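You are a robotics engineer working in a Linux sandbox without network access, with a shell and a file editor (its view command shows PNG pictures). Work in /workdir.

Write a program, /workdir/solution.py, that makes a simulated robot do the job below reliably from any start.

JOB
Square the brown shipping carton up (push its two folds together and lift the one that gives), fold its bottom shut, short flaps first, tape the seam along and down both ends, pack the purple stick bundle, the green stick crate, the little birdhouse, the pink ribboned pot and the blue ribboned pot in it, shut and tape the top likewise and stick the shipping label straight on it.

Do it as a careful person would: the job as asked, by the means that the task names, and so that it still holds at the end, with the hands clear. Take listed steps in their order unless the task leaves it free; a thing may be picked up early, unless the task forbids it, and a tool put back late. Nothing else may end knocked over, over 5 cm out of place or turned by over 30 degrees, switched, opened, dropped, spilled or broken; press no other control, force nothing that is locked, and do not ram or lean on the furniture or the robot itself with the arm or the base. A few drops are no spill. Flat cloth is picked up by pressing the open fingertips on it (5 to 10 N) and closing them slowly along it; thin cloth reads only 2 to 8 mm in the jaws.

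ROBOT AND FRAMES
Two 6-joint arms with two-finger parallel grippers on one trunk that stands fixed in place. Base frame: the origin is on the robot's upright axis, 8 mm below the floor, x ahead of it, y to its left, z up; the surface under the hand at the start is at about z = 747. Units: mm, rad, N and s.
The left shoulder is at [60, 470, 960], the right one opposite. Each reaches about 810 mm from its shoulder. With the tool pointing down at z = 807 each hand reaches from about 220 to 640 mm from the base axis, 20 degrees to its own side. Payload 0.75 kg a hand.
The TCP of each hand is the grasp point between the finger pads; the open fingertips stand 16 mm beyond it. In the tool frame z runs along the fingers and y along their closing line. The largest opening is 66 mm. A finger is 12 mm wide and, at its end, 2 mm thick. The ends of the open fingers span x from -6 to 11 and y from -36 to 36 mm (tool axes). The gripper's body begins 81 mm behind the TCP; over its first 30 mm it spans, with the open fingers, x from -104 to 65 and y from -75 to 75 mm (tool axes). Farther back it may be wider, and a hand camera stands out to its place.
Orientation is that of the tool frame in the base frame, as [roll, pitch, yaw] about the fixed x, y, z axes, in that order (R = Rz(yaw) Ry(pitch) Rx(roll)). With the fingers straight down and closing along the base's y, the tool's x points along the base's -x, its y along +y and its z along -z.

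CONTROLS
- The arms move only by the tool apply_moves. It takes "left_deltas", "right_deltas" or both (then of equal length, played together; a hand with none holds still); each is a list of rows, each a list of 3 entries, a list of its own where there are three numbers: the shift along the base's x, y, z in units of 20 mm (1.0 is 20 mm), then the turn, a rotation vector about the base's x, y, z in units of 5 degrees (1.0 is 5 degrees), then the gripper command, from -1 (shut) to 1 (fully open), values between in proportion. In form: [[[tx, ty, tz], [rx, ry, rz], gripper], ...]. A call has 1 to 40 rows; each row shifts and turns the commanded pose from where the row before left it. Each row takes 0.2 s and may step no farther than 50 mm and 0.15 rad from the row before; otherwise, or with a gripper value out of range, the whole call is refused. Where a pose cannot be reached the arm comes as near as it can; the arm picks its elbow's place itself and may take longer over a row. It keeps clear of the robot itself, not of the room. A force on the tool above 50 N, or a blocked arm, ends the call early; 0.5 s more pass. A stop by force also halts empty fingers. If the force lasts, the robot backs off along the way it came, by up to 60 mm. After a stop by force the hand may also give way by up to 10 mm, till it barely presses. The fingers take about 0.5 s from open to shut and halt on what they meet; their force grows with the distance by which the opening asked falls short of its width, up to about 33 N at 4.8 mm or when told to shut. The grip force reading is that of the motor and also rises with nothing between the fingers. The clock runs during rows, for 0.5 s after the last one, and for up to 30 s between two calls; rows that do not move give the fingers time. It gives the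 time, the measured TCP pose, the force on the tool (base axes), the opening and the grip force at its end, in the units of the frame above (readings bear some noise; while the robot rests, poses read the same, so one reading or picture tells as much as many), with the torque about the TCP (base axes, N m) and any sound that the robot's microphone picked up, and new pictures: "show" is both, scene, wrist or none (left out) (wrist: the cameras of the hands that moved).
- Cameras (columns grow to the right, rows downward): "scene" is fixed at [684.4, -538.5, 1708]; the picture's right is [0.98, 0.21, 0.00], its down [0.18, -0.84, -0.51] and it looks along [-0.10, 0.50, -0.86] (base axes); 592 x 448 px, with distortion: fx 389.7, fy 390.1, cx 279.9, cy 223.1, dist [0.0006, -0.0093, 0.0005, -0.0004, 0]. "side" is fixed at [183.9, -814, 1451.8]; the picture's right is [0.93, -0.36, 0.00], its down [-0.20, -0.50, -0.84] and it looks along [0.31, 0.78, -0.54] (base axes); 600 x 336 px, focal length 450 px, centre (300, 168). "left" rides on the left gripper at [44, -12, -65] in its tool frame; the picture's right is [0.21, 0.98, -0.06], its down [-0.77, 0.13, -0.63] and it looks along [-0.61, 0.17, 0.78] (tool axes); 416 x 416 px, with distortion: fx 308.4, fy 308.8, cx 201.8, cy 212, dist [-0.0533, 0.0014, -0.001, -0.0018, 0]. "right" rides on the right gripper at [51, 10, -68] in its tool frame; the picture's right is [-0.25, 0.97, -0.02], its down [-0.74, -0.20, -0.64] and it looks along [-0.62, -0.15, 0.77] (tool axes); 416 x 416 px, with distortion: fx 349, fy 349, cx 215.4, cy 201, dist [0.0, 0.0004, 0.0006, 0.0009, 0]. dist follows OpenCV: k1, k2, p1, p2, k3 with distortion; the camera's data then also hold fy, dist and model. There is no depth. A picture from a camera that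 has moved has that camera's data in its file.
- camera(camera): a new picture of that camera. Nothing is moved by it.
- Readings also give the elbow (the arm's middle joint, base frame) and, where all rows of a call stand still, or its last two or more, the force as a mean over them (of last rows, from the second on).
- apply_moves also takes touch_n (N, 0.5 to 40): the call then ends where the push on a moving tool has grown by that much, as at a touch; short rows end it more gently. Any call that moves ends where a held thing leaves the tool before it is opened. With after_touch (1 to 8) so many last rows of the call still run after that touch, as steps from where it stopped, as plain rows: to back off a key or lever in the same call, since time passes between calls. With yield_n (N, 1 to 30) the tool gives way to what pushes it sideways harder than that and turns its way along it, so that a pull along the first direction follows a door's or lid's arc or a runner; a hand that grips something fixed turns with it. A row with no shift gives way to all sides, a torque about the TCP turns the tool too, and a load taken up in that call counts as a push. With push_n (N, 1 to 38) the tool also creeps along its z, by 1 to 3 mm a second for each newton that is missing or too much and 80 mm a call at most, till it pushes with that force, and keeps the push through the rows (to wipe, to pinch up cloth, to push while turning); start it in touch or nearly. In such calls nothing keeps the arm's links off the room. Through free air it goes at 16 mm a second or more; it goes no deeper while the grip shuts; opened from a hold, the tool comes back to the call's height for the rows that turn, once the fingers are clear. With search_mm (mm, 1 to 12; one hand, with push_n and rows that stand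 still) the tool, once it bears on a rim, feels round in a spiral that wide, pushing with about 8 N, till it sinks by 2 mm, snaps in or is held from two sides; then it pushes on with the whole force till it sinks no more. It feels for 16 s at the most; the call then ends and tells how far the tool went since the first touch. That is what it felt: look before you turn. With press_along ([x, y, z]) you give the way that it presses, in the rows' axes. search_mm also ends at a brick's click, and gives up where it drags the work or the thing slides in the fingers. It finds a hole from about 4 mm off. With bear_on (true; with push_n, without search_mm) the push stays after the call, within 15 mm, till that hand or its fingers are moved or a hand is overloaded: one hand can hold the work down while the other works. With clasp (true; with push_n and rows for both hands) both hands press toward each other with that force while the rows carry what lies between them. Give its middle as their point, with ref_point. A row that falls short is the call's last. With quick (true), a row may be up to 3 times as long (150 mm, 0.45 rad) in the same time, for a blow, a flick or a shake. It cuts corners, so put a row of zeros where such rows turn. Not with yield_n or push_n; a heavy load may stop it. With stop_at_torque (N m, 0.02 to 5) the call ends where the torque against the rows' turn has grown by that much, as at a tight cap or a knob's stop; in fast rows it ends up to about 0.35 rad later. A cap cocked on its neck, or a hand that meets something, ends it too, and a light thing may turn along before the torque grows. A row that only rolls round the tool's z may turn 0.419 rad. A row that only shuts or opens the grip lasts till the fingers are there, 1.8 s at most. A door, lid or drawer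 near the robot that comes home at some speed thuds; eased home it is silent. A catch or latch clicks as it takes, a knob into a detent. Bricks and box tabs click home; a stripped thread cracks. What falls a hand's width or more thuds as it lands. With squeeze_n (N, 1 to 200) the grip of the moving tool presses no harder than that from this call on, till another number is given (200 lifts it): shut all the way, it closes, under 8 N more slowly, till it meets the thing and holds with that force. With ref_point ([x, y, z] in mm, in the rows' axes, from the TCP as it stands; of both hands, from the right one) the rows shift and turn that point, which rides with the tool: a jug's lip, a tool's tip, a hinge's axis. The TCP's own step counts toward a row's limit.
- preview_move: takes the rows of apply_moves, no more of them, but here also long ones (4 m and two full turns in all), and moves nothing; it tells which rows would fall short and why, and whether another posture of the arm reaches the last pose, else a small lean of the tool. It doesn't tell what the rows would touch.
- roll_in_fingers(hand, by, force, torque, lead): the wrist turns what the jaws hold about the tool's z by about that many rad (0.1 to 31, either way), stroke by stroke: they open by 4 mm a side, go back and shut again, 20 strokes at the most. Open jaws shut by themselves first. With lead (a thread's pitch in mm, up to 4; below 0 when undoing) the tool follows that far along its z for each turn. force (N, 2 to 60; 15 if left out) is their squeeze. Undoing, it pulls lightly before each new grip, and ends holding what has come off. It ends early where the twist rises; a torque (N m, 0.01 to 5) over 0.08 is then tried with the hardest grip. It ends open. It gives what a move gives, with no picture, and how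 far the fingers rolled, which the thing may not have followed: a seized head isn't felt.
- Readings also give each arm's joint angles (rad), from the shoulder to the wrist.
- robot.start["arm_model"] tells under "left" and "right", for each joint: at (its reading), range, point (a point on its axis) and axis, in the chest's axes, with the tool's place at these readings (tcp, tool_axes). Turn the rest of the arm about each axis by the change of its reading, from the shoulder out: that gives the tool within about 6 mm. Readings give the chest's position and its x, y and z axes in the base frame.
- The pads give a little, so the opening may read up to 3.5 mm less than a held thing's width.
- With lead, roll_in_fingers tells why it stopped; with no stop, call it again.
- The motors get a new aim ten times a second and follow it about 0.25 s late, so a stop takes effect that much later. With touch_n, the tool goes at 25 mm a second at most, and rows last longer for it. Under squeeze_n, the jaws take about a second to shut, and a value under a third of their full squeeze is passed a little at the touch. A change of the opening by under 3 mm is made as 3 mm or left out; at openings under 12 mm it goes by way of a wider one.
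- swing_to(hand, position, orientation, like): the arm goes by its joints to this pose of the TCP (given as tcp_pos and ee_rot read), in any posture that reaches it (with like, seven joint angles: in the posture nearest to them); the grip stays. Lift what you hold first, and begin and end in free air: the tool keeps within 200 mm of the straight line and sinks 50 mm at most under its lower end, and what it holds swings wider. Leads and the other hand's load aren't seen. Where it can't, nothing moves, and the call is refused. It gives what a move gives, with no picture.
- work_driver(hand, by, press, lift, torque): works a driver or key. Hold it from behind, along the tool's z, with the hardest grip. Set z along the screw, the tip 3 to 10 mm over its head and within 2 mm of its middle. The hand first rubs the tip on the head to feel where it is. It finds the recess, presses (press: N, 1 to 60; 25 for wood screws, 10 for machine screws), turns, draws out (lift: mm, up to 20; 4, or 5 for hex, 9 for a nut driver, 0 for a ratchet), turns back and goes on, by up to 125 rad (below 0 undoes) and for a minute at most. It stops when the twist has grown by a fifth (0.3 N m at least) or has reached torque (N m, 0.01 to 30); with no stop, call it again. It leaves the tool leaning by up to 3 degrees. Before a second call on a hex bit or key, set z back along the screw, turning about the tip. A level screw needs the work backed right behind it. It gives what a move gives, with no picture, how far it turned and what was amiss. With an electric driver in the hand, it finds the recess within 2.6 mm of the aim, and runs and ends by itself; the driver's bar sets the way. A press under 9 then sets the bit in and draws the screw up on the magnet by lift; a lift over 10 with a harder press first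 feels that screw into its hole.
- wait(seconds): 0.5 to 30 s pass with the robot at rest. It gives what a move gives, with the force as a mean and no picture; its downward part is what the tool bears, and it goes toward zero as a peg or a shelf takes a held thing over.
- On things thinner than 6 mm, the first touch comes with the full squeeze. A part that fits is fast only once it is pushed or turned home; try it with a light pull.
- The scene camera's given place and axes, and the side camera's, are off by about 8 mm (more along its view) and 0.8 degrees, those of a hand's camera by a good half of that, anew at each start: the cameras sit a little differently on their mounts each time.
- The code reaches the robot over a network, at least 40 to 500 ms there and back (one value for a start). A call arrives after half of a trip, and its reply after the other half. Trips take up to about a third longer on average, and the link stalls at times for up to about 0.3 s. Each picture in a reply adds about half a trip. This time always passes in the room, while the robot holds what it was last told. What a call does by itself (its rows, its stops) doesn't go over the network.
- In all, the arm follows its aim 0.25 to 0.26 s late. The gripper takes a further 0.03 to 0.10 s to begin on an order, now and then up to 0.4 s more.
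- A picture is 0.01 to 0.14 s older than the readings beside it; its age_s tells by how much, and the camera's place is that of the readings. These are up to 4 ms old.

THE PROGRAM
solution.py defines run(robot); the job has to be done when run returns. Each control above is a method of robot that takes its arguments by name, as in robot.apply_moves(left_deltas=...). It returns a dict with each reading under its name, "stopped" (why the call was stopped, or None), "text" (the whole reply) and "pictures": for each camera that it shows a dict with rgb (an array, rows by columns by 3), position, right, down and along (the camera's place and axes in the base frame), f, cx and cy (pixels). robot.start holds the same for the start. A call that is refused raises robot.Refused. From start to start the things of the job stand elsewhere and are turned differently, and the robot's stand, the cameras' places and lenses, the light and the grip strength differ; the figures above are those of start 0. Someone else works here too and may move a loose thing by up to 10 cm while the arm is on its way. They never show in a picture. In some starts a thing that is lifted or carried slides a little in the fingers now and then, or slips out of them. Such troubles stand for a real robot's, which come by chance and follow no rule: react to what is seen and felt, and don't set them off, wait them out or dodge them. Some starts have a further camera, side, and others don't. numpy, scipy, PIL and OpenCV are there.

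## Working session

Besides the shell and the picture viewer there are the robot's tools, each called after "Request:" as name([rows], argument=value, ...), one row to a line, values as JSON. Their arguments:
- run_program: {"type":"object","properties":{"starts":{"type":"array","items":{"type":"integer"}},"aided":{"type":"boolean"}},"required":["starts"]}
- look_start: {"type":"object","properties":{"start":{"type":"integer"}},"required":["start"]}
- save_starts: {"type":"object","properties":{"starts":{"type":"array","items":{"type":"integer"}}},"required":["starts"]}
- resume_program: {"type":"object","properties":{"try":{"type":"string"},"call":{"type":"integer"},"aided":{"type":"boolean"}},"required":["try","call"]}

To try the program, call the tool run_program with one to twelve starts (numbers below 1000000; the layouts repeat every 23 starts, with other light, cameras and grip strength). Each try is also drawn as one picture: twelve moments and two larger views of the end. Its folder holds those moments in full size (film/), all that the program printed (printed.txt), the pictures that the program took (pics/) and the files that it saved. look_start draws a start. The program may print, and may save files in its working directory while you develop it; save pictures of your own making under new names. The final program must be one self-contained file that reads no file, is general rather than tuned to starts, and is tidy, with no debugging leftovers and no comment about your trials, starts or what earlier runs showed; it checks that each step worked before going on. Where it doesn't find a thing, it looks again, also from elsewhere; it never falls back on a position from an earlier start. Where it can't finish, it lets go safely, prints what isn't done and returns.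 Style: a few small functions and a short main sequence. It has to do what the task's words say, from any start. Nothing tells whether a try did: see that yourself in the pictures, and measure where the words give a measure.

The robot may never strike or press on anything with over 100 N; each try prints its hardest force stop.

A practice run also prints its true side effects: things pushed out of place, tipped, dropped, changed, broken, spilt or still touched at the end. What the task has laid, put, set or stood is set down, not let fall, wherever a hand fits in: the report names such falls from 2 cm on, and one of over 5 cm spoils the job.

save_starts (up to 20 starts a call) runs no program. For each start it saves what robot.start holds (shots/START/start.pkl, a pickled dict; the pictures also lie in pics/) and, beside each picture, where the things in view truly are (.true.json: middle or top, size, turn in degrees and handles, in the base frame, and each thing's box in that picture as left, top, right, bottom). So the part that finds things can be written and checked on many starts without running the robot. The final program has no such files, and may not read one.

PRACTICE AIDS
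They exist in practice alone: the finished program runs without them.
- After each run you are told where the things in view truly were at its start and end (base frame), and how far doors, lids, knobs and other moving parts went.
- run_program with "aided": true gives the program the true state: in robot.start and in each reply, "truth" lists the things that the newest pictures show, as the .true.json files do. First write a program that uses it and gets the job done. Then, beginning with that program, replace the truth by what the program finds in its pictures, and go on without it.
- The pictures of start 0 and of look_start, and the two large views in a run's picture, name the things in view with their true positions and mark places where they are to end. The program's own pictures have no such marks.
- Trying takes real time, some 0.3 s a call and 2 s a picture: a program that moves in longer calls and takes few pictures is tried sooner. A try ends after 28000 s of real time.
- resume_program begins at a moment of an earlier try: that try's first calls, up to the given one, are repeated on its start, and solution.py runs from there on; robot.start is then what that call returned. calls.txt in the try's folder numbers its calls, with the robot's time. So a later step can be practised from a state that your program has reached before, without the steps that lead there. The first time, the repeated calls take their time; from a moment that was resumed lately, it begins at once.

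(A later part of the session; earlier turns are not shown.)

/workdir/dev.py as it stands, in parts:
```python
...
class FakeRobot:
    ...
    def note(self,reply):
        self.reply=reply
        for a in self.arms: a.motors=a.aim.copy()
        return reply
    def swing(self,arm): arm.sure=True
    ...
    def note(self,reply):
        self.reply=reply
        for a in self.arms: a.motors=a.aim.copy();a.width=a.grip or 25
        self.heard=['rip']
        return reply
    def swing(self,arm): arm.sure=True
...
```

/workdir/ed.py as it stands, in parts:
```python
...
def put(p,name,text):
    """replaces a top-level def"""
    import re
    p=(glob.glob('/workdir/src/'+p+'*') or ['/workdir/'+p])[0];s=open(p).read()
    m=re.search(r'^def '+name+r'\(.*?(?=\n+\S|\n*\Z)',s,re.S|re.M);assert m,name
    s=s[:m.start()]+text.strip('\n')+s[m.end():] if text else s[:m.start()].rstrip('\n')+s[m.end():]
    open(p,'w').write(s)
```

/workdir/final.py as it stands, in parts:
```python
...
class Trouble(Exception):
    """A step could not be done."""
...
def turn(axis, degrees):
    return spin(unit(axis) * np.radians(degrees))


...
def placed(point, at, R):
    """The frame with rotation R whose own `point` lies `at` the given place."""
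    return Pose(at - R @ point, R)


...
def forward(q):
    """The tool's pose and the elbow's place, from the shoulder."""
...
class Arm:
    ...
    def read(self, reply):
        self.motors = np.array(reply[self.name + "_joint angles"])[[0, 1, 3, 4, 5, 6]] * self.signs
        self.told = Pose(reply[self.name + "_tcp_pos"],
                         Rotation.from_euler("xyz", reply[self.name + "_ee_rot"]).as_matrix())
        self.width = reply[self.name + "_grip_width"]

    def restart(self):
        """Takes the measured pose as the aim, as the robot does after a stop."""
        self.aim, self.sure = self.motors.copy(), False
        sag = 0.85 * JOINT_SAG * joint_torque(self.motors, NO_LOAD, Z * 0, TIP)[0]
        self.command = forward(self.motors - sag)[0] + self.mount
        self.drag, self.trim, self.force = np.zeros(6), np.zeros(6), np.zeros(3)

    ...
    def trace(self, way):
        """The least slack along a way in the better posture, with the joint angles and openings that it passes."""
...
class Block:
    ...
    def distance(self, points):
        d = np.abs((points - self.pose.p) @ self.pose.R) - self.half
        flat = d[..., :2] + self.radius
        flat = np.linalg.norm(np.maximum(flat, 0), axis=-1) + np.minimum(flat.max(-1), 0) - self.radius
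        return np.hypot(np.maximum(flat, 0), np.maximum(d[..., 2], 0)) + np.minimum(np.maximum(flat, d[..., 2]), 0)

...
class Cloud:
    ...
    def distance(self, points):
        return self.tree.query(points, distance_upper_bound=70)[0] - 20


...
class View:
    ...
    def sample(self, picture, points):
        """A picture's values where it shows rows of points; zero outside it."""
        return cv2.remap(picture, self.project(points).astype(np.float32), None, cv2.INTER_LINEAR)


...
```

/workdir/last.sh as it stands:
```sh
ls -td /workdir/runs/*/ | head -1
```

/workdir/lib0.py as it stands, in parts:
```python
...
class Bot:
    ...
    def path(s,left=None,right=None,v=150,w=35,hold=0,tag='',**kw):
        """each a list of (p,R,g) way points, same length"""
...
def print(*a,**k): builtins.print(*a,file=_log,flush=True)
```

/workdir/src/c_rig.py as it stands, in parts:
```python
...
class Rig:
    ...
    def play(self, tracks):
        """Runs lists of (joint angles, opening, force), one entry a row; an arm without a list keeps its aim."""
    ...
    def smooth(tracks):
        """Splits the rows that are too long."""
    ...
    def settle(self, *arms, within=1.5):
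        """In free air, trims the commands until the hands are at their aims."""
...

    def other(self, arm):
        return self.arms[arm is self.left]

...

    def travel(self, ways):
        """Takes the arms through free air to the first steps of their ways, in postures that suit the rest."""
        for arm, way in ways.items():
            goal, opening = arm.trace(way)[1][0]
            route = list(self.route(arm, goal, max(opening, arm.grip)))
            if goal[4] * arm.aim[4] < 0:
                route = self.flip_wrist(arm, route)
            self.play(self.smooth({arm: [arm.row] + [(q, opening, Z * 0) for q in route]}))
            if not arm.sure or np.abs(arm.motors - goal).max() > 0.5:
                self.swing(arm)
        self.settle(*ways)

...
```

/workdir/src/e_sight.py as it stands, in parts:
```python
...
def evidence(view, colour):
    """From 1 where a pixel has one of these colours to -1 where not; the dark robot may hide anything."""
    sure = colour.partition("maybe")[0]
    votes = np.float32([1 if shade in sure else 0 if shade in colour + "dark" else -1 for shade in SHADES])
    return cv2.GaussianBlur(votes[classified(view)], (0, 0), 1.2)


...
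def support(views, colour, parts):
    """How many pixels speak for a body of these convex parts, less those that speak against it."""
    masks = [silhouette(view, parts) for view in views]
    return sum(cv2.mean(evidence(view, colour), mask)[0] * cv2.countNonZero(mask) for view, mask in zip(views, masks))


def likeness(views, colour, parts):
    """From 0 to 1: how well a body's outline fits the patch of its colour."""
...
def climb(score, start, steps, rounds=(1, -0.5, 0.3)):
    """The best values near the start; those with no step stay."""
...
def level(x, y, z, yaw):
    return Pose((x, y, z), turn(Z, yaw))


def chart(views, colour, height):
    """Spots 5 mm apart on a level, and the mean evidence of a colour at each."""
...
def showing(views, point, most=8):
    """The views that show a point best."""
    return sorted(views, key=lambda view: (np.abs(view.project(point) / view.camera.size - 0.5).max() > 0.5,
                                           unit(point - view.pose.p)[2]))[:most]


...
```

```bash
cd /workdir && cat dev.py whole.py ed.py build.py brief.py show.sh both.sh; ls runs | tail -20; nproc; free -g
```

```text
"""practice helpers: loads src/*.py into one namespace, adds logging and truth"""
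import sys,glob,pickle,builtins,time,traceback
for _f in sorted(glob.glob('/workdir/src/*.py')): exec(compile(open(_f).read(),_f,'exec'))
np.set_printoptions(precision=1,suppress=True,linewidth=200)
_log=None
def log(*a):
    global _log
    if _log is None: _log=open('log.txt','w')
    builtins.print(*a,file=_log,flush=True)
DOWN=axes(-Z,-X)
T={}
HALT=[1];KEEP=[1]
class Halt(Exception): pass
def halting(f):
    def g(robot):
        try: f(robot)
        except (Halt,Trouble) as e: log('HALT',repr(e),[l.lineno for l in traceback.extract_tb(e.__traceback__)])
    return g
class Spy:
    def __init__(s,robot): s._r=robot;s.start=robot.start;s.Refused=robot.Refused;s.n=0;s.upd(robot.start);s.last=robot.start
    def upd(s,r):
        for x in r.get('truth') or []: T[x['name'].replace('brown shipping carton ','').replace('brown shipping ','')]=dict(x,n=s.n)
    def __getattr__(s,k):
        def f(**kw):
            try: r=getattr(s._r,k)(**kw)
            except s.Refused as e: log('REFUSED',k,e,np.degrees(kw.get('like',0)),[np.degrees(s.last[a+'_joint angles']) for a in('left','right')],s.last['text'][-600:]);raise
            s.n+=1;s.upd(r)
            if 'clock' in r: s.last=r
            if r.get('stopped'):
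                log('!! STOP call',s.n,r['stopped'][:110])
                if HALT and 'force' in r['stopped']: raise Halt()
            for l in r['text'].split('\n'):
                if any(w in l.lower() for w in('sound','heard','thud','click','micro','short','reach')): log('  ~',s.n,l[:150])
            if k=='camera' and KEEP: pickle.dump(dict(pic=r['pictures'][kw['camera']],read={a:b for a,b in s.last.items() if a not in('pictures','arm_model','truth')},T=dict(T)),open(f"c{s.n:03d}_{kw['camera']}.pkl",'wb'))
            return r
        return f
def short(k): return ''.join(w[0] for w in k.split())
def state(rig,tag='',*pics):
    for p in pics: rig.robot.camera(camera=p)
    c=T.get('carton',{});n=rig.robot.n
    log('##',n,tag,[int(x) for x in c.get('centre',[])],c.get('yaw'),c.get('tilt'),'' if c.get('n')==n else '?',' '.join(f"{short(k)}={v['now']:.0f}{'' if v['n']==n else '?'}" for k,v in sorted(T.items(),key=lambda kv:kv[0].split()[1:]+kv[0].split()) if 'now' in v))
def rep(rig,tag='',*arms):
    for a in arms or rig.arms:
        log('  ',rig.robot.n,tag,a.name,a.pose.p,'err',a.pose.p-a.goal.p,'dq',np.degrees(a.motors-a.aim),'w',a.width,'F',rig.robot.last[a.name+'_contact_force'])
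CAL={(19,'left'):([.4,-.6,0,-1.8,-1,2.2],[-.7,1.2,-4.3]),(19,'right'):([.2,.4,-.7,-.8,1.1,1.],[1.9,0,-1.0]),(5,'left'):([.7,.4,-.3,-2.2,.9,3],[4.3,2.1,1.7]),(5,'right'):([.2,0,.1,-1.5,3.4,-.4],[11.7,3.3,.4]),(3,'left'):([-1.1,.1,.1,3.7,1.7,-1.2],[7.4,-3.1,.4]),(3,'right'):([1,.2,-.1,-3.1,1.1,-1.3],[4.9,2,1.9])}
def setup(robot,s=None):
    rig=Rig(Spy(robot))
    for a in rig.arms:
        if s is not None: a.offsets=np.radians(CAL[s,a.name][0]);a.base=Pose(a.mount+CAL[s,a.name][1])
        if robot.start[a.name+'_grip_force']>15: a.grip=0
    return rig
class FakeRobot:
    """kinematics only"""
    class Refused(Exception): pass
    def __init__(s,n):
        import json
        s.start=pickle.load(open(f'/workdir/shots/{n}/start.pkl','rb'));tr=[]
        for f in sorted(glob.glob(f'/workdir/shots/{n}/pics/*.true.json')):
            d=json.load(open(f));tr+=d if isinstance(d,list) else d['things']
        s.start['truth']=tr;s.fake=True
    def __getattr__(s,k):
        return lambda **kw:dict(s.start,stopped=None,text='',truth=[])
def dry(run,n):
    import os;os.makedirs('/tmp/dry',exist_ok=True);os.chdir('/tmp/dry')
    def note(self,reply):
        self.reply=reply
        for a in self.arms: a.motors=a.aim.copy()
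        return reply
    def swing(self,arm): arm.sure=True
    Rig.note=note;Rig.swing=swing
    try: run(FakeRobot(n))
    finally: print(open('log.txt').read())
def qs(rig,tag=''): log('   q',tag,*[np.degrees(a.aim).round() for a in rig.arms])
def thing(k): 
    t=T[k];log('   T',k,t['n'],t['centre'],t.get('yaw'),t.get('tilt'),t.get('handles',''),t.get('foot_top_z'))
PROBE=['side']
def probe(rig,tag=''):
    if isinstance(rig.robot._r,FakeRobot): return qs(rig,tag)
    if PROBE:
        state(rig,tag,*PROBE);log('      err',*[(a.pose.p-a.goal.p).round() for a in rig.arms],[a.width for a in rig.arms])
def steps(rig,ways,**k):
    for st in zip(*ways.values()): rig.move({a:[s] for a,s in zip(ways,st)},**k);probe(rig)
FLIP=[False]
def mark(rig,tag='',**extra):
    n=rig.robot.n;log('== mark',n,tag)
    pickle.dump(dict(rig={k:v for k,v in vars(rig).items() if k not in('robot','reply')},T=dict(T),extra=extra),open(f'mark{n}.pkl','wb'))
def resume(robot,tr,n,s='*'):
    d=pickle.load(open(glob.glob(f'/workdir/runs/{tr:03d}_start{s}/mark{n}.pkl')[0],'rb'));T.update(d['T'])
    if isinstance(robot,FakeRobot): robot.start['truth']=[]
    rig=Rig.__new__(Rig);vars(rig).update(d['rig']);rig.robot=Spy(robot);rig.robot.n=n;rig.heard=[]
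    return rig,d['extra']
TN={'flat carton':'carton','tape gun':'red tape gun','label':'shipping label'}
def ints(v): return str(np.round(v).astype(int).tolist()).replace(',','')
def seen_log(rig,name,pose,fit):
    t=T.get(TN.get(name,name));e=''
    if t and 'centre' in t:
        if name=='flat carton' and 'gauge' not in T: T['gauge']=dict(g=pose.p-t['centre']+Z*1.8)
        e='err '+ints((pose.p-t['centre']-T['gauge']['g'])[:2])
    log(rig.robot.n,'saw',name,ints(pose.p),round(pose.yaw),'%.2f'%fit,e)
def carton_log(rig,guess,box,fit,views,tag=""):
    n=rig.robot.n;log(n,"near %.2f"%fit) if tag else log(n,'box',ints(box.pose.p),'moved',ints((box.pose.p-guess.pose.p)[:2]),'%.0f'%(box.pose@guess.pose.inv).yaw,'shear %.0f'%box.shear,ints(box.upper),'%.2f'%fit,len(views))
    if 'gauge' in T and views and not tag:
        W=[t['centre']+T['gauge']['g'] for k,t in T.items() if (k=='carton' or k.endswith('wall')) and t['n']>n-12]
        log('     true',*[f"{short(k)}={v['now']:.0f}" for k,v in sorted(T.items(),key=lambda kv:kv[0].split()[1:]+['blfr'.find(kv[0][0])*'x']) if 'now' in v and abs(v['now'])>1.5 and short(k) not in('lw','rw')],'walls off',*[ints(min((box.wall(i).p-w for i in range(4)),key=np.linalg.norm)) for w in W])
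    ims=[]
    for v in views:
        im=v.rgb.copy();cv2.drawContours(im,cv2.findContours(silhouette(v,box.panels()),cv2.RETR_LIST,cv2.CHAIN_APPROX_NONE)[0],-1,(0,255,0),1);ims.append(im)
    if ims: cv2.imwrite(f'box{n:04d}.jpg',np.hstack(ims)[...,::-1]);pickle.dump((views,guess,box),open(f'box{n:04d}.pkl','wb'))
def keep(rig,V,spots): pickle.dump(dict(V=V,T=T,arms=rig.arms,spots=spots),open('survey.pkl','wb'))
def fake(rig): return isinstance(rig.robot._r,FakeRobot)
def gun_in_hand(rig):
    if fake(rig) or 'gauge' not in T: return
    rig.robot.camera(camera='right');g=T['red tape gun'];P=(rig.right.pose@GUN_GRIP.inv).inv;c,h=P(np.array([g['centre'],g['handles'][0]])+T['gauge']['g']);d=c-h
    log('      gun',g['n']==rig.robot.n,'centre',ints(c),'dip %.0f swing %.0f'%(np.degrees(np.arctan2(d[2],d[0])),np.degrees(np.arctan2(d[1],d[0]))-10.4))
def stowed_log(rig,arm,name):
    if fake(rig) or 'gauge' not in T: return
    rig.robot.camera(camera=arm.name);t=T[name];log('   stowed',t['n']==rig.robot.n,ints(t['centre']+T['gauge']['g']-rig.things[name].p),'tilt',t.get('tilt'))
def job(rig,first=0,last=99):
    for k,(what,step) in list(enumerate(JOB))[first:last]:
        t=time.time();persist(rig,step,rig.arms);mark(rig,f'{k} {what} %.0fs clock %.0f'%(time.time()-t,rig.robot.last['clock']))
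def blind():
    """dry runs: kinematics only, things are where they are thought to be"""
    g=globals()
    def note(self,reply):
        self.reply=reply
        for a in self.arms: a.motors=a.aim.copy();a.width=a.grip or 25
        self.heard=['rip']
        return reply
    def swing(self,arm): arm.sure=True
    Rig.note=note;Rig.swing=swing;g['snap']=lambda rig,arm:None;g['probe']=lambda *a:0;g['see']=lambda rig,name,views=():rig.things[name]
    g['fit_carton']=lambda v,b,l:(b,1);g['carton_log']=lambda rig,a,b,f,v,t=0:t or len(v) in(2,4) or log('   views',len(v));g['likeness']=lambda *a:1;g['tape_tints']=lambda *a:np.ones(3)
    for k in THINGS: THINGS[k]=THINGS[k]._replace(widths=(-1,99))
def trouble_log(rig):
    e=sys.exc_info()[1];TROUBLES.append(e)
    log('TROUBLE',e,[l.name+str(l.lineno) for l in traceback.extract_tb(e.__traceback__)][1:]);rig.robot.camera(camera='scene');mark(rig,'trouble')
    if len(TROUBLES)>MOST[0]: raise Halt()
TROUBLES=[];MOST=[5]
View.opening=66
import sys; sys.path.insert(0,'/workdir')
from dev import *
KEEP.clear();PROBE[:]=[]
@halting
def run(robot):
    job(setup(robot))
import glob
def sub(p,*pairs):
    p=(glob.glob('/workdir/src/'+p+'*') or ['/workdir/'+p])[0];s=open(p).read()
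    for a,b in zip(pairs[::2],pairs[1::2]):
        assert s.count(a)==1,(p,a,s.count(a));s=s.replace(a,b)
    open(p,'w').write(s)
def put(p,name,text):
    """replaces a top-level def"""
    import re
    p=(glob.glob('/workdir/src/'+p+'*') or ['/workdir/'+p])[0];s=open(p).read()
    m=re.search(r'^def '+name+r'\(.*?(?=\n+\S|\n*\Z)',s,re.S|re.M);assert m,name
    s=s[:m.start()]+text.strip('\n')+s[m.end():] if text else s[:m.start()].rstrip('\n')+s[m.end():]
    open(p,'w').write(s)
"""src/*.py -> final.py without the practice calls"""
import ast,glob,re
DEV={'log','probe','seen_log','carton_log','keep','gun_in_hand','stowed_log','trouble_log','dump'}
src=''.join(open(f).read().rstrip('\n')+'\n' for f in sorted(glob.glob('/workdir/src/*.py')))
lines=src.split('\n');cuts=[]
for n in ast.walk(ast.parse(src)):
    if isinstance(n,ast.Expr):
        v=n.value.values[-1] if isinstance(n.value,ast.BoolOp) else n.value
        if isinstance(v,ast.Call) and getattr(v.func,'id','') in DEV: assert n.lineno==n.end_lineno;cuts.append((n.lineno-1,n.col_offset,n.end_col_offset))
for k,a,b in sorted(cuts,reverse=True):
    l=lines[k];head,tail=l[:a],l[b:]
    l=head[:-1]+tail if head.endswith(';') else head+tail.lstrip(';')
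    lines[k]=l if l.strip() else None
out='\n'.join(l for l in lines if l is not None);compile(out,'final','exec');open('/workdir/final.py','w').write(out)
assert not DEV&set(re.findall(r'(?<![\w.])(\w+)\(',out)),DEV&set(re.findall(r'(?<![\w.])(\w+)\(',out))
print(out.count('\n'),'lines; long:',sum(len(l)>130 for l in out.split('\n')),'semicolons:',[l for l in out.split('\n') if re.search(r';\S',l)])
"""brief.py TRY [pattern]: the telling lines of each start's log"""
import sys,glob,re
pat=sys.argv[2] if len(sys.argv)>2 else 'TROUBLE|STOP|HALT|lost|REFUSED'
for d in sorted(glob.glob('/workdir/runs/%03d_*'%int(sys.argv[1])),key=lambda d:int(d.split('start')[1])):
    try: L=open(d+'/log.txt').read().split('\n')
    except OSError: L=[]
    m=[l.split()[2:4] for l in L if l.startswith('== mark') and 'trouble' not in l]
    o=[]
    for k,l in enumerate(L):
        if re.search(pat,l):
            if l.startswith('TROUBLE'): l='@'+next((x.split()[2] for x in L[k:k+3] if x.startswith('== mark')),'')+l[7:]
            o.append(re.sub(r"['\[\],]|; the commanded.*| ribboned| stick|the ",'',re.sub(' +',' ',l.strip()))[:150])
    print(d.split('start')[1],'done' if m and m[-1][1:]==['8'] else m[-1:], '; '.join(o),open(d+'/printed.txt').read()[-300:].strip())
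d=${D:-$(sh last.sh)}; sed 's/[bflr][bt]f=-\?0?\? //g; s/ dq \[[^]]*\]//; s/\. / /g; s/\.\]/]/g; s/  */ /g; s/rip, /r/g; s/ ribboned//; s/ stick / /' $d/log.txt | tr '\n' '@' | sed 's/@ err/ err/g; s/@ true/ true/g; s/@ ~ [0-9]* heard:/ ~/g' | tr '@' '\n' | sed "s, [lr]w=[0-9]*?\?,,g; s, [bflr][bt]f=-\?[012]?\? , ,g; s, [bflr][bt]f=-\?[012]?\? , ,g; s, [bflr]bf=9[01]?\?,,g" | cut -c1-190; cp $d/film.png tmp/m.png
export OMP_NUM_THREADS=1; (python3 $1 ${2:-0 1 2 3 4 5} > tmp/o1 2>&1 &  python3 $1 ${3:-6 7 8 9 10 11} > tmp/o2 2>&1; wait); cat tmp/o1 tmp/o2
078_start7
079_start7
080_start7
081_start7
082_start7
083_start7
084_start7
085_start7
086_start12
086_start13
086_start14
086_start15
086_start16
086_start17
086_start18
086_start19
086_start20
086_start21
086_start22
086_start7
2
               total        used        free      shared  buff/cache   available
Mem:               3           0           3           0           0           3
Swap:              0           0           0
```

```bash
cd /workdir && cp -r src src_old6 && for s in 13 15 17 19; do echo "== $s"; grep -A0 REFUSED runs/086_start$s/log.txt | cut -c1-420; done; echo; python3 - <<'E'
import glob,re,numpy as np
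for d in sorted(glob.glob('runs/0[6-8]*')):
    try: L=open(d+'/log.txt').read().split('\n')
    except OSError: continue
    last={}
    for l in L:
        m=re.match(r'(\d+) saw (.*) \[(.*?)\] (-?\d+) ([\d.]+)',l)
        g=re.match(r'(\d+) grip (.*) (left|right)',l)
        if g: last.pop(g[2],None)
        if m:
            p=np.array(m[3].split(),float)
            if m[2] in last and np.linalg.norm(p-last[m[2]])>15 and m[2] not in('flat carton','label'): print(d[5:],l[:100],last[m[2]])
            last[m[2]]=p
E
```

```text
== 13
REFUSED swing_to it found no way there; nothing moved [ 16.   21.6   0.  101.  -24.9  11.4 -51.3] [array([ 57.2,  22. ,   0. , 121. ,   8.7, -21.3,  -5.3]), array([ 15.6,  19.9,   0. , 104.4, -35.8, -11.4,   0. ])] -0.372, -0.093]
== 15
REFUSED swing_to it found no way there; nothing moved [ 54.9 -17.1   0.   81.3  21.4  10.9  26.3] [array([ 35.9,  30.5,   0. ,  70.2,  50.3,  73.2, -88.3]), array([ 67.3, -18. ,   0. ,  70.6,  36.9,  -9.5, -17.7])] 0.0, 1.225, 0.878, 1.278, -1.541]
--
REFUSED swing_to it found no way there; nothing moved [ 16.2  13.6   0.  107.2 -35.6 -11.    5.5] [array([ 35.2,  34.2,   0. ,  76.7,  53.7,  67.4, -98.2]), array([ 19.4,  17.1,   0. , 104.9, -26.4,  10.8, -40.9])]  1.176, -1.714]
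--
REFUSED swing_to it found no way there; nothing moved [ 54.9 -17.    0.   81.2  21.3  11.2  26.3] [array([ 35.5,  29.7,   0. ,  71. ,  50. ,  73. , -88.2]), array([ 66.4, -17.7,   0. ,  70.3,  32.8,  -8.9, -13.1])] .0, 1.239, 0.873, 1.274, -1.539]
--
REFUSED swing_to it found no way there; nothing moved [ 54.9 -16.3   0.   80.1  21.8  10.6  25.6] [array([ 35.4,  31. ,   0. ,  69.3,  49.8,  74.4, -88.5]), array([ 66.5, -16.9,   0. ,  68.9,  33.5,  -9.4, -13.9])] 0, 1.21, 0.869, 1.299, -1.545]
--
REFUSED swing_to it found no way there; nothing moved [ 54.9 -16.3   0.   80.1  21.8  10.7  25.7] [array([ 35.2,  30.5,   0. ,  70.2,  49.8,  74.4, -88.6]), array([ 67.3, -17.1,   0. ,  69.5,  36.3, -10.3, -17.4])]  0.0, 1.225, 0.869, 1.299, -1.546]
== 17
REFUSED swing_to it found no way there; nothing moved [ 13.5   4.8   0.  113.9 -29.  -10.3  -6.7] [array([ 54.7,  12.1,   0. , 118.2, -37.8,  -9.6,  35. ]), array([ 14.6,   5.6,   0. , 115.6, -20.1,   8.6, -55. ])] 6, -0.168, 0.611]
--
REFUSED swing_to it found no way there; nothing moved [ 13.6   4.9   0.  113.9 -28.5  -8.9 -10.6] [array([ 54.7,  12.1,   0. , 118.2, -37.8,  -9.6,  35. ]), array([ 14.9,   5.4,   0. , 116.4, -19.7,   9.1, -58.4])] -0.168, 0.611]
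--
REFUSED swing_to it found no way there; nothing moved [ 13.5   4.8   0.  113.9 -29.1 -10.4  -6.6] [array([ 54.7,  12. ,   0. , 118.2, -37.8,  -9.6,  35. ]), array([ 14.7,   5.6,   0. , 116. , -21.6,   8.1, -53.6])] -0.168, 0.611]
--
REFUSED swing_to it found no way there; nothing moved [ 13.5   5.1   0.  113.7 -28.8  -9.  -10.1] [array([ 54.7,  12. ,   0. , 118.3, -37.8,  -9.6,  35. ]), array([ 14.8,   5.6,   0. , 115.8, -19. ,   9.4, -58.7])] 0.168, 0.611]
== 19
REFUSED swing_to it found no way there; nothing moved [ 13.7  11.1   0.  112.8 -30.   -9.6 -12.8] [array([ 57.1,  13.4,   0. , 121.2,  -6.1, -16.9,   5.7]), array([ 15.3,  11.8,   0. , 114.8, -20.3,   9.8, -61.2])]  -0.295, 0.099]
--
REFUSED swing_to it found no way there; nothing moved [ 13.9  10.7   0.  113.4 -29.5  -9.5 -13.2] [array([ 57.2,  13.4,   0. , 121.2,  -6.1, -17. ,   5.7]), array([ 15.3,  11.4,   0. , 115.4, -20. ,   9.6, -61.3])]  -0.297, 0.099]
--
REFUSED swing_to it found no way there; nothing moved [ 13.9  10.6   0.  113.5 -29.6  -9.6 -13.1] [array([ 57.2,  13.4,   0. , 121.2,  -6.1, -17. ,   5.7]), array([ 15.4,  11. ,   0. , 115.9, -20.6,   9.4, -61. ])] -0.297, 0.099]
--
REFUSED swing_to it found no way there; nothing moved [ 14.   10.4   0.  113.9 -29.6  -9.7 -12.9] [array([ 57.2,  13.4,   0. , 121.2,  -6.1, -17.1,   5.7]), array([ 15.4,  10.7,   0. , 116.2, -18.8,   9.3, -62.7])]  -0.298, 0.099]
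--
REFUSED swing_to it found no way there; nothing moved [ 17.    3.8   0.  122.3 -19.6 -10.7 -14.6] [array([ 59.4,  10.1,   0. , 126.3,   9.2, -19.1,  -6.3]), array([ 15.9,   3.6,   0. , 119.9,   5.2,  15.9, -87.1])] 61, -0.333, -0.11]

086_start13 335 saw tape gun [523 -323 775] 3 0.92 err [6 1] [ 387. -491.  775.]
086_start13 834 saw tape gun [579 -339 775] -118 0.00 err [-161 60] [ 538. -319.  775.]
086_start13 838 saw tape gun [1032 -402 775] -163 0.00 err [291 -2] [ 579. -339.  775.]
086_start13 842 saw tape gun [835 -445 775] 105 0.00 err [94 -45] [1032. -402.  775.]
086_start13 846 saw tape gun [883 -675 775] 43 0.00 err [142 -275] [ 835. -445.  775.]
086_start13 860 saw tape gun [578 -333 775] -118 0.00 err [-163 67] [ 883. -675.  775.]
086_start13 866 saw tape gun [700 -448 775] 142 0.00 err [-41 -48] [ 578. -333.  775.]
086_start13 870 saw tape gun [831 -526 775] 103 0.00 err [91 -127] [ 700. -448.  775.]
086_start13 875 saw tape gun [890 -758 775] -102 0.00 err [149 -359] [ 831. -526.  775.]
086_start13 896 saw tape gun [543 -323 775] -36 0.00 err [-198 76] [ 890. -758.  775.]
086_start13 899 saw tape gun [845 -560 775] 61 0.00 err [104 -161] [ 543. -323.  775.]
086_start13 902 saw tape gun [836 -511 775] 86 0.00 err [96 -112] [ 845. -560.  775.]
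086_start13 905 saw tape gun [727 -712 775] 102 0.00 err [-14 -313] [ 836. -511.  775.]
086_start15 146 saw tape gun [366 -396 775] 133 0.00 err [-87 -159] [ 454. -237.  775.]
086_start15 150 saw tape gun [453 -236 775] 2 0.95 err [1 0] [ 366. -396.  775.]
086_start15 168 saw tape gun [491 -274 775] -8 0.95 err [0 -1] [ 374. -398.  775.]
086_start15 308 saw tape gun [381 -415 775] 125 0.00 err [-110 -142] [ 491. -274.  775.]
086_start15 312 saw tape gun [491 -273 775] -8 0.96 err [0 -1] [ 381. -415.  775.]
086_start15 373 saw tape gun [487 -273 775] -8 0.94 err [0 -1] [ 376. -415.  775.]
086_start15 401 saw tape gun [375 -397 775] 134 0.00 err [-112 -126] [ 487. -273.  775.]
086_start15 408 saw tape gun [487 -272 775] -8 0.96 err [0 -1] [ 375. -397.  775.]
086_start15 434 saw tape gun [485 -270 775] -8 0.95 err [1 -1] [ 407. -296.  775.]
086_start15 446 saw tape gun [305 -283 775] 173 0.68 err [-179 -14] [ 485. -270.  775.]
086_start15 452 saw tape gun [482 -268 775] -7 0.96 err [-2 1] [ 305. -283.  775.]
086_start15 455 saw tape gun [197 -93 775] 14 0.00 err [-287 176] [ 482. -268.  775.]
086_start15 458 saw tape gun [484 -270 775] -8 0.95 err [0 -1] [197. -93. 775.]
086_start15 521 saw tape gun [492 -270 775] -8 0.96 err [1 -1] [ 411. -296.  775.]
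086_start15 551 saw tape gun [311 -283 775] 173 0.68 err [-179 -14] [ 492. -270.  775.]
086_start15 554 saw tape gun [489 -269 775] -8 0.96 err [-1 1] [ 311. -283.  775.]
086_start15 559 saw tape gun [406 -295 775] 172 0.44 err [-85 -26] [ 489. -269.  775.]
086_start15 563 saw tape gun [492 -270 775] -8 0.95 err [1 -1] [ 406. -295.  775.]
086_start15 626 saw tape gun [490 -269 775] -9 0.96 err [0 0] [ 405. -292.  775.]
086_start15 654 saw tape gun [309 -278 775] 172 0.67 err [-181 -10] [ 490. -269.  775.]
086_start15 657 saw tape gun [487 -267 775] -9 0.96 err [-3 1] [ 309. -278.  775.]
086_start15 661 saw tape gun [384 -401 775] 130 0.00 err [-106 -132] [ 487. -267.  775.]
086_start15 666 saw tape gun [490 -269 775] -9 0.96 err [0 0] [ 384. -401.  775.]
086_start15 734 saw tape gun [486 -270 775] -9 0.95 err [1 -1] [ 353. -317.  775.]
086_start17 371 saw tape gun [314 -428 765] 43 0.50 err [-104 -92] [ 422. -336.  765.]
086_start17 378 saw tape gun [423 -336 765] 11 0.95 err [4 0] [ 314. -428.  765.]
086_start17 401 saw tape gun [422 -337 765] 11 0.94 err [3 -1] [ 347. -497.  765.]
086_start17 444 saw tape gun [423 -336 765] 11 0.94 err [4 0] [ 352. -493.  765.]
086_start17 463 saw tape gun [349 -431 765] 97 0.52 err [-70 -96] [ 423. -336.  765.]
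086_start17 470 saw tape gun [424 -336 765] 11 0.95 err [4 -1] [ 349. -431.  765.]
086_start17 492 saw tape gun [422 -336 765] 11 0.94 err [3 0] [ 336. -481.  765.]
086_start17 509 saw tape gun [325 -431 765] 59 0.52 err [-94 -95] [ 422. -336.  765.]
086_start17 516 saw tape gun [422 -337 765] 11 0.96 err [3 0] [ 325. -431.  765.]
086_start18 400 saw tape gun [378 -383 768] -50 0.98 err [3 0] [ 359. -367.  768.]
086_start19 534 saw tape gun [216 -553 769] 102 0.00 err [-199 -208] [ 413. -346.  769.]
086_start19 541 saw tape gun [413 -345 769] -1 0.92 err [-2 -1] [ 216. -553.  769.]
086_start20 151 saw tape gun [412 -490 779] 153 0.00 err [-15 -235] [ 426. -252.  779.]
086_start20 157 saw tape gun [424 -253 779] 37 0.93 err [-3 2] [ 412. -490.  779.]
086_start20 173 saw tape gun [425 -317 779] 26 0.94 err [-3 2] [ 401. -505.  779.]
086_start20 361 saw tape gun [411 -500 779] 160 0.00 err [-18 -182] [ 425. -317.  779.]
086_start20 365 saw tape gun [425 -317 779] 26 0.93 err [-3 2] [ 411. -500.  779.]
086_start20 412 saw tape gun [425 -316 779] 25 0.93 err [-3 1] [ 316. -538.  779.]
086_start20 427 saw tape gun [382 -512 779] 91 0.00 err [-46 -195] [ 425. -316.  779.]
086_start20 431 saw tape gun [425 -316 779] 25 0.92 err [-3 1] [ 382. -512.  779.]
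086_start20 476 saw tape gun [425 -317 779] 24 0.94 err [-4 1] [ 315. -537.  779.]
086_start20 494 saw tape gun [378 -515 779] 100 0.00 err [-50 -196] [ 425. -317.  779.]
086_start20 498 saw tape gun [425 -317 779] 24 0.92 err [-3 2] [ 378. -515.  779.]
086_start20 546 saw tape gun [425 -315 779] 24 0.94 err [-3 1] [ 331. -512.  779.]
086_start20 558 saw tape gun [378 -509 779] 99 0.00 err [-49 -193] [ 425. -315.  779.]
086_start20 563 saw tape gun [425 -315 779] 23 0.92 err [-3 1] [ 378. -509.  779.]
086_start20 604 saw tape gun [424 -315 779] 23 0.93 err [-3 1] [ 310. -537.  779.]
```

```bash
cd /workdir && cat > /tmp/p1.py <<'E'
import sys; sys.path.insert(0,'/workdir')
from ed import *
import re
s=open('/workdir/src/c_rig.py').read()
a=s.index('    def swing(self'); b=s.index('    def other(self')
s=s[:a]+'''    def swing(self, arm, aim, command):
        """Tells the robot an arm's posture and command outright, where rows only tell changes."""
        with suppress(self.robot.Refused):
            self.note(self.robot.swing_to(hand=arm.name, position=command.p.tolist(),
                                          orientation=Rotation.from_matrix(command.R).as_euler("xyz").tolist(),
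                                          like=np.insert(aim * arm.signs, 2, 0).tolist()))
            arm.aim, arm.command, arm.sure = aim, command, True
        if np.abs(arm.motors - aim).max() > 0.25:
            arm.restart()
            raise Trouble(f"the {arm.name} arm does not take the posture that it needs")

'''+s[b:]
a=s.index('    def travel(self')
s=s[:a]+'''    def follow(self, arm, goal, opening):
        route = self.route(arm, goal, max(opening, arm.grip))
        self.play(self.smooth({arm: [arm.row] + [(q, opening, Z * 0) for q in route]}))

    def flip_wrist(self, arm, goal):
        """Bends the wrist the other way, high over the arm's own side; rows cannot lead it through straight."""
        straight, bend = vec(0, -0.2, 1.95, 0, 0, 0) + (arm.aim + goal) * (0.15, 0, 0, 0.5, 0, 0.5), np.eye(6)[4] * 0.17
        before, after = (straight + bend * np.sign(q[4]) for q in (arm.aim, goal))
        self.follow(arm, before, arm.grip)
        self.swing(arm, after, forward(after)[0] + arm.mount)

    def travel(self, ways):
        """Takes the arms through free air to the first steps of their ways, in postures that suit the rest."""
        for arm, way in ways.items():
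            goal, opening = arm.trace(way)[1][0]
            if goal[4] * arm.aim[4] < 0:
                self.flip_wrist(arm, goal)
            self.follow(arm, goal, opening)
            if not arm.sure or np.abs(arm.motors - goal).max() > 0.5:
                self.swing(arm, goal, arm.command)
        self.settle(*ways)
'''
open('/workdir/src/c_rig.py','w').write(s)

put('e_','locate','''
def fit_thing(views, name, starts, climbing=0):
    """The pose of a thing near one of these that suits the views best, how well it fits and how plainly they show it."""
    def score(values):
        return support(seen, colour, [level(*values)(part) for part in parts])

    colour, parts = THINGS[name][:2]
    middle = np.mean(parts[0], 0)
    seen = showing(views, starts[0](middle))
    rough = max((climb(score, (*start.p, start.yaw), (8, 8, 0, 12), [2]) for start in starts), key=score)
    pose = level(*climb(score, rough, (4, 4, climbing, 3)))
    shown = sum(np.abs(view.sample(evidence(view, colour), pose([(parts[0] + middle) / 2]))).mean() for view in seen)
    return pose, likeness(seen, colour, [pose(part) for part in parts]), min(shown, 1)


def locate(views, name, guess, region, climbing=0):
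    """The pose of a thing within a region, level with a guess and turned like it, and how well it fits there."""
    colour, parts, symmetry = THINGS[name][:3]
    middle = np.mean(parts[0], 0)
    spots, votes = chart(views, colour, guess(middle)[2])
    blur = np.ptp(np.vstack(parts)[:, :2], axis=0).min() / 15
    heat = ndimage.gaussian_filter(votes.clip(0), blur) - ndimage.gaussian_filter(votes.clip(0), 2 * blur)
    heat *= region.distance(spots) < 0
    peaks = (heat == ndimage.maximum_filter(heat, 7)) & (heat > max(0.5 * heat.max(), 0.05))
    groups = [[placed(middle, spot, turn(Z, yaw)) for yaw in guess.yaw + np.arange(0, symmetry, 36)]
              for spot in spots[peaks][np.argsort(-heat[peaks])[:4]]]
    pose, fit, _ = max((fit_thing(views, name, starts, climbing) for starts in [[guess]] + groups),
                       key=lambda found: found[1] * found[2] * (region.distance(found[0].p) < 0))
    return level(*pose.p, pose.yaw - symmetry * np.round((pose.yaw - guess.yaw) / symmetry)), fit
''')
E
python3 /tmp/p1.py; sed -i 's/def swing(self,arm): arm.sure=True/def swing(self,arm,aim,command): arm.aim,arm.command,arm.sure=aim,command,True;arm.motors=aim.copy()/' dev.py; cat an25.py; cat an21.py; D=runs/086_start21 sh show.sh | head -40
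```

```text
from an21 import *
blind()
for s in sys.argv[1:]:
    rig=stocked(s);rig.heard=[];rig.bound_for=None;rig.place,rig.gun_home=level(380,-28,rig.table.pose.p[2],33),rig.things['tape gun']
    o=[];dev.log=lambda *a:o.append(' '.join(map(str,a))) if not {'grip','flap','topple','   roller','   end','tints'}&set(map(str,a[:2])) else 0
    dev.break_open=lambda rig,flat,h:rig.both(squeezing(flat,BREAKING)) or True
    def prep(rig):
        g=make_room(rig);sv=dev.overlook;dev.overlook=lambda *a:(remember(rig,'flat carton',g),sv(*a))[1];slide_flat(rig,g);dev.overlook=sv
    for what,step in [('prep',prep)]+JOB[2:int(os.environ.get('N',99))]:
        t=time.time()
        try: step(rig);time.time()-t>8 and o.append('<%s %.0f>'%(step.__name__,time.time()-t))
        except Trouble as e: o.append('TROUBLE %s %s'%(e,[l.name+str(l.lineno) for l in traceback.extract_tb(e.__traceback__)][1:]));break
    print(s,'; '.join(o).replace('   views ','v').replace(' ribboned','').replace(' stick',''),flush=True)
from an18 import *
import dev
def stocked(s,again=False):
    f=f'/workdir/tmp/rig{s}.pkl'
    if again or not os.path.exists(f):
        d=load(s);T.clear();T.update(d['T']);rig=setup(FakeRobot(0));T.clear();T.update(d['T']);rig.left,rig.right=rig.arms=d['arms']
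        for a in rig.arms: a.unload()
        chart_table(rig,d['V'],d['spots']);rig.robot=None;pickle.dump(rig,open(f,'wb'))
    rig=pickle.load(open(f,'rb'));rig.robot=Spy(FakeRobot(0));return rig
def ortho(V,z,k=2.5):
    P=grid(np.arange(900,100,-k),np.arange(620,-620,-k),(z,)).reshape(int(800/k),-1,3);tot=0;W=1e-9
    for v in V:
        m=v.project(P).astype(np.float32);w=cv2.remap(np.float32(classified(v)!=SHADES.index('dark')),m,None,cv2.INTER_LINEAR)*((v.pose.p[2]-z)/np.linalg.norm(v.pose.p-P,axis=-1))**40
        tot=tot+cv2.remap(v.rgb,m,None,cv2.INTER_LINEAR)/v.camera.grey*48*w[...,None];W=W+w
    return (tot/W[...,None]).clip(0,255).astype(np.uint8)
def px(p,k=2.5): return ((vec(620,900)-np.asarray(p)[...,1::-1])/k).astype(np.int32)
def draw(im,blocks,c):
    for b in blocks: cv2.polylines(im,[cv2.convexHull(px(b.outline(-1,1)))],True,c)
if __name__=='__main__':
  for s in sys.argv[1:]:
    o=[];dev.log=lambda *a:o.append(a[2][:2]+' '+a[5]+a[6][3:]);rig=stocked(s,True);print(s,T['gauge']['g'],*o)
    d=load(s)
    for a in d['arms']: balance(a.camera,d['V'])
    im=ortho(d['V'],rig.table.pose.p[2]);draw(im,[rig.table],(255,255,0));draw(im,sum(rig.room.values(),[]),(255,0,0));draw(im,Carton(level(380,-28,0,33)).bulk(),(0,255,0));cv2.putText(im,s,(5,20),0,.7,(0,0,255),2);cv2.imwrite(f'tmp/top{s}.png',im[...,::-1])
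cal 8180 13675 0.25 [-1.1 -0.4 0.3 1.4 -1 3.2] [ 0.9 0.2 -0 -3.8 1.4 1.4]
141 saw flat carton [478 -32 744] -5 0.99 err [0 0]
141 saw tape gun [422 -422 773] 53 0.96 err [-2 1]
141 saw label [643 -461 819] -5 0.88 err [-2 0]
141 saw purple bundle [361 181 744] -66 0.88 err [3 2]
141 saw green crate [459 140 744] -66 0.92 err [2 0]
141 saw little birdhouse [515 245 744] -67 0.92 err [1 0]
141 saw pink pot [658 244 744] 0 0.89 err [2 -1]
141 saw blue pot [635 115 744] 0 0.90 err [1 -2]
== mark 141 0 finding the things 172s clock 283
flat to [450 20 744] -6
aside purple bundle left [361 181] to [361 227] 10
145 saw purple bundle [360 182 744] -66 0.89 err [2 3]
150 grip purple bundle left 31.1
162 saw purple bundle [358 231 744] -78 0.88 err [2 3]
aside green crate left [459 140] to [423 249] -10
168 saw green crate [457 141 744] -65 0.93 err [0 1]
176 grip green crate left 48.3
185 saw green crate [421 249 744] -77 0.92 err [2 2]
aside purple bundle left [358 231] to [349 231] 0
191 saw purple bundle [360 230 744] -78 0.91 err [3 2]
!! STOP call 196 stopped in row 1 (left hand): the force on the tool passed its limit at 55 N (the readings are from after the 
HALT Halt() [16, 6, 120, 44, 6, 98, 98, 75, 85, 80, 26, 31]
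```

```bash
cd /workdir && ls runs/086_start21 | head -30; python3 - <<'E'
import glob,re,numpy as np
for d in sorted(glob.glob('runs/0[5-8]*')):
    try: L=open(d+'/log.txt').read().split('\n')
    except OSError: continue
    o=[]
    for l in L:
        m=re.match(r'(\d+) saw (flat carton) \[(.*?)\] (-?\d+) ([\d.]+)',l)
        if m: o.append(np.array(m[3].split(),float))
    if len(o)>1 and np.linalg.norm(o[0]-o[1])>12: print(d,o[:3])
E
grep -h "moved \[" runs/0[78]*/log.txt | awk '{print}' | grep -E "moved \[(-?[3-9][0-9]|-?[0-9]+ -?[3-9][0-9])" | cut -c1-120 | head -20
```

```text
calls.txt
film
film.png
log.txt
mark141.pkl
pics
printed.txt
solution.py
survey.pkl
318 box [336 19 870] moved [-44 47] 11 shear 0 [25 55 -5 95] 0.89 2
279 box [418 -114 814] moved [-15 -84] 3 shear 27 [0 0 0 0] 0.98 4
695 box [396 32 886] moved [16 60] 27 shear 0 [55 55 54 95] 0.95 2
```

```bash
cd /workdir && grep -lE "279 box \[418|695 box \[396" runs/*/log.txt; f=$(grep -lE "279 box \[418" runs/*/log.txt); D=$(dirname $f) sh show.sh | sed -n 10,40p;  f=$(grep -lE "695 box \[396" runs/*/log.txt); D=$(dirname $f) sh show.sh | tail -14; sed -n 183,197p runs/086_start21/calls.txt | cut -c1-200
```

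```text
runs/086_start17/log.txt
runs/086_start20/log.txt
== mark 153 0 finding the things 253s clock 319
flat to [450 80 736] -12
aside pink pot left [733 268] to [724 285] 0
160 saw pink pot [732 266 736] -1 0.93 err [0 1]
166 grip pink pot left 48.5
176 saw pink pot [724 280 736] -1 0.93 err [1 0]
aside pink pot left [724 280] to [716 280] 0
184 saw pink pot [722 280 736] -1 0.94 err [-1 0]
189 grip pink pot left 47.8
199 saw pink pot [714 280 736] -1 0.93 err [0 1]
211 saw flat carton [446 86 736] 7 1.00 err [2 -3]
224 saw flat carton [450 79 736] -10 0.99 err [0 -2]
== mark 224 1 making room 91s clock 478
234 saw flat carton [452 80 736] -10 0.96 err [2 -1]
251 wanted [0.7 7.1] miss [4 1.2] span 412
 span 401
279 box [418 -114 814] moved [-15 -84] 3 shear 27 [0 0 0 0] 0.98 4 true bw=117 walls off [1 0 0] [2 -2 -1] [1 0 -2]
== mark 280 2 squaring the carton 67s clock 585
288 near 0.99
289 flap 2.6
316 box [386 -40 872] moved [6 -12] 1 shear 17 [-1 1 0 -1] 0.98 4 true bw=108 walls off [2 -1 -1] [2 0 -1] [2 0 -1] [3 -1 -1]
== mark 316 3 standing it up 45s clock 661
326 near 0.89
339 box [378 -27 872] moved [-2 1] -4 shear 0 [-1 55 0 95] 0.96 2 true lbf=49 rbf=99 bw=91 walls off [2 -3 -1] [0 0 -1] [1 -2 -1] [1 -1 -1]
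!! STOP call 349 stopped in row 25 (left hand): the held thing left the tool; the commanded pose is now the measured one
!! STOP call 353 stopped in row 12 (left hand): the held thing left the tool; the commanded pose is now the measured one
367 box [391 -28 872] moved [13 0] 10 shear 0 [90 90 86 90] 0.98 2 true ftf=3 bw=92 walls off [5 -2 -1] [1 2 -1] [3 -1 -1]
371 saw tape gun [314 -428 765] 43 0.50 err [-104 -92]
378 saw tape gun [423 -336 765] 11 0.95 err [4 0]
383 grip tape gun right 23.0
REFUSED swing_to it found no way there; nothing moved [ 13.5 4.8 0 113.9 -29 -10.3 -6.7] [array([ 54.7, 12.1, 0 , 118.2, -37.8, -9.6, 35 ]), array([ 14.6, 5.6, 0 , 115.6, -20.1, 8.6, -55 ])]
TROUBLE no tape comes off the roll ['seal15', 'tape_seam87', 'persist44', 'run_tape73', 'lay_tape49']
== mark 609 trouble
633 box [398 -4 886] moved [0 7] -1 shear 0 [53 90 54 90] 0.97 4 true bbf=53 lbf=89 fbf=53 rbf=89 bw=92 walls off [2 1 -1] [-1 4 -1] [-1 1 -1] [2 4 -1]
643 near 0.91
668 box [406 4 886] moved [8 8] -1 shear 0 [52 88 53 89] 0.97 4 true bbf=53 lbf=89 fbf=53 rbf=89 bw=92 walls off [0 0 -1] [-2 2 -1] [-3 -1 -1] [0 2 -1]
 ~ 670 right hand out of reach, approached as far as the arm can: row 21 (row 21: the arm would meet the other arm; short by 4.0 mm and 0.017 rad)
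 ~ 671 right hand out of reach, approached as far as the arm can: row 1 (row 1: the arm would meet the other arm; short by 22.0 mm and 0.017 rad)
678 near 0.92
695 box [396 32 886] moved [16 60] 27 shear 0 [55 55 54 95] 0.95 2 true bbf=52 lbf=88 fbf=52 rbf=88 bw=90 walls off [0 1 -1] [0 0 -1] [-1 -1 -1]
 ~ 711 right hand out of reach, approached as far as the arm can: row 32 (row 32: the arm is stretched; short by 9.0 mm and 0.105 rad)
724 box [393 17 886] moved [-3 -14] 3 shear 0 [90 90 54 90] 0.98 2 true fbf=53 ftf=5 bw=91 walls off [0 4 -1] [0 4 -1] [1 5 -1]
TROUBLE the long flaps are not shut ['seal14', 'fold_shut118', 'see_shut123', 'expect23']
== mark 725 trouble
HALT Halt() [16, 6, 120, 46, 136]
183 370.1 s apply_moves
184 370.9 s apply_moves
185 371.0 s camera
186 378.6 s apply_moves
187 379.4 s apply_moves
188 387.6 s apply_moves
189 388.4 s apply_moves
190 389.1 s apply_moves
191 389.2 s camera
192 391.7 s apply_moves
193 392.5 s apply_moves
194 394.5 s apply_moves
195 395.3 s apply_moves
196 396.2 s apply_moves
```

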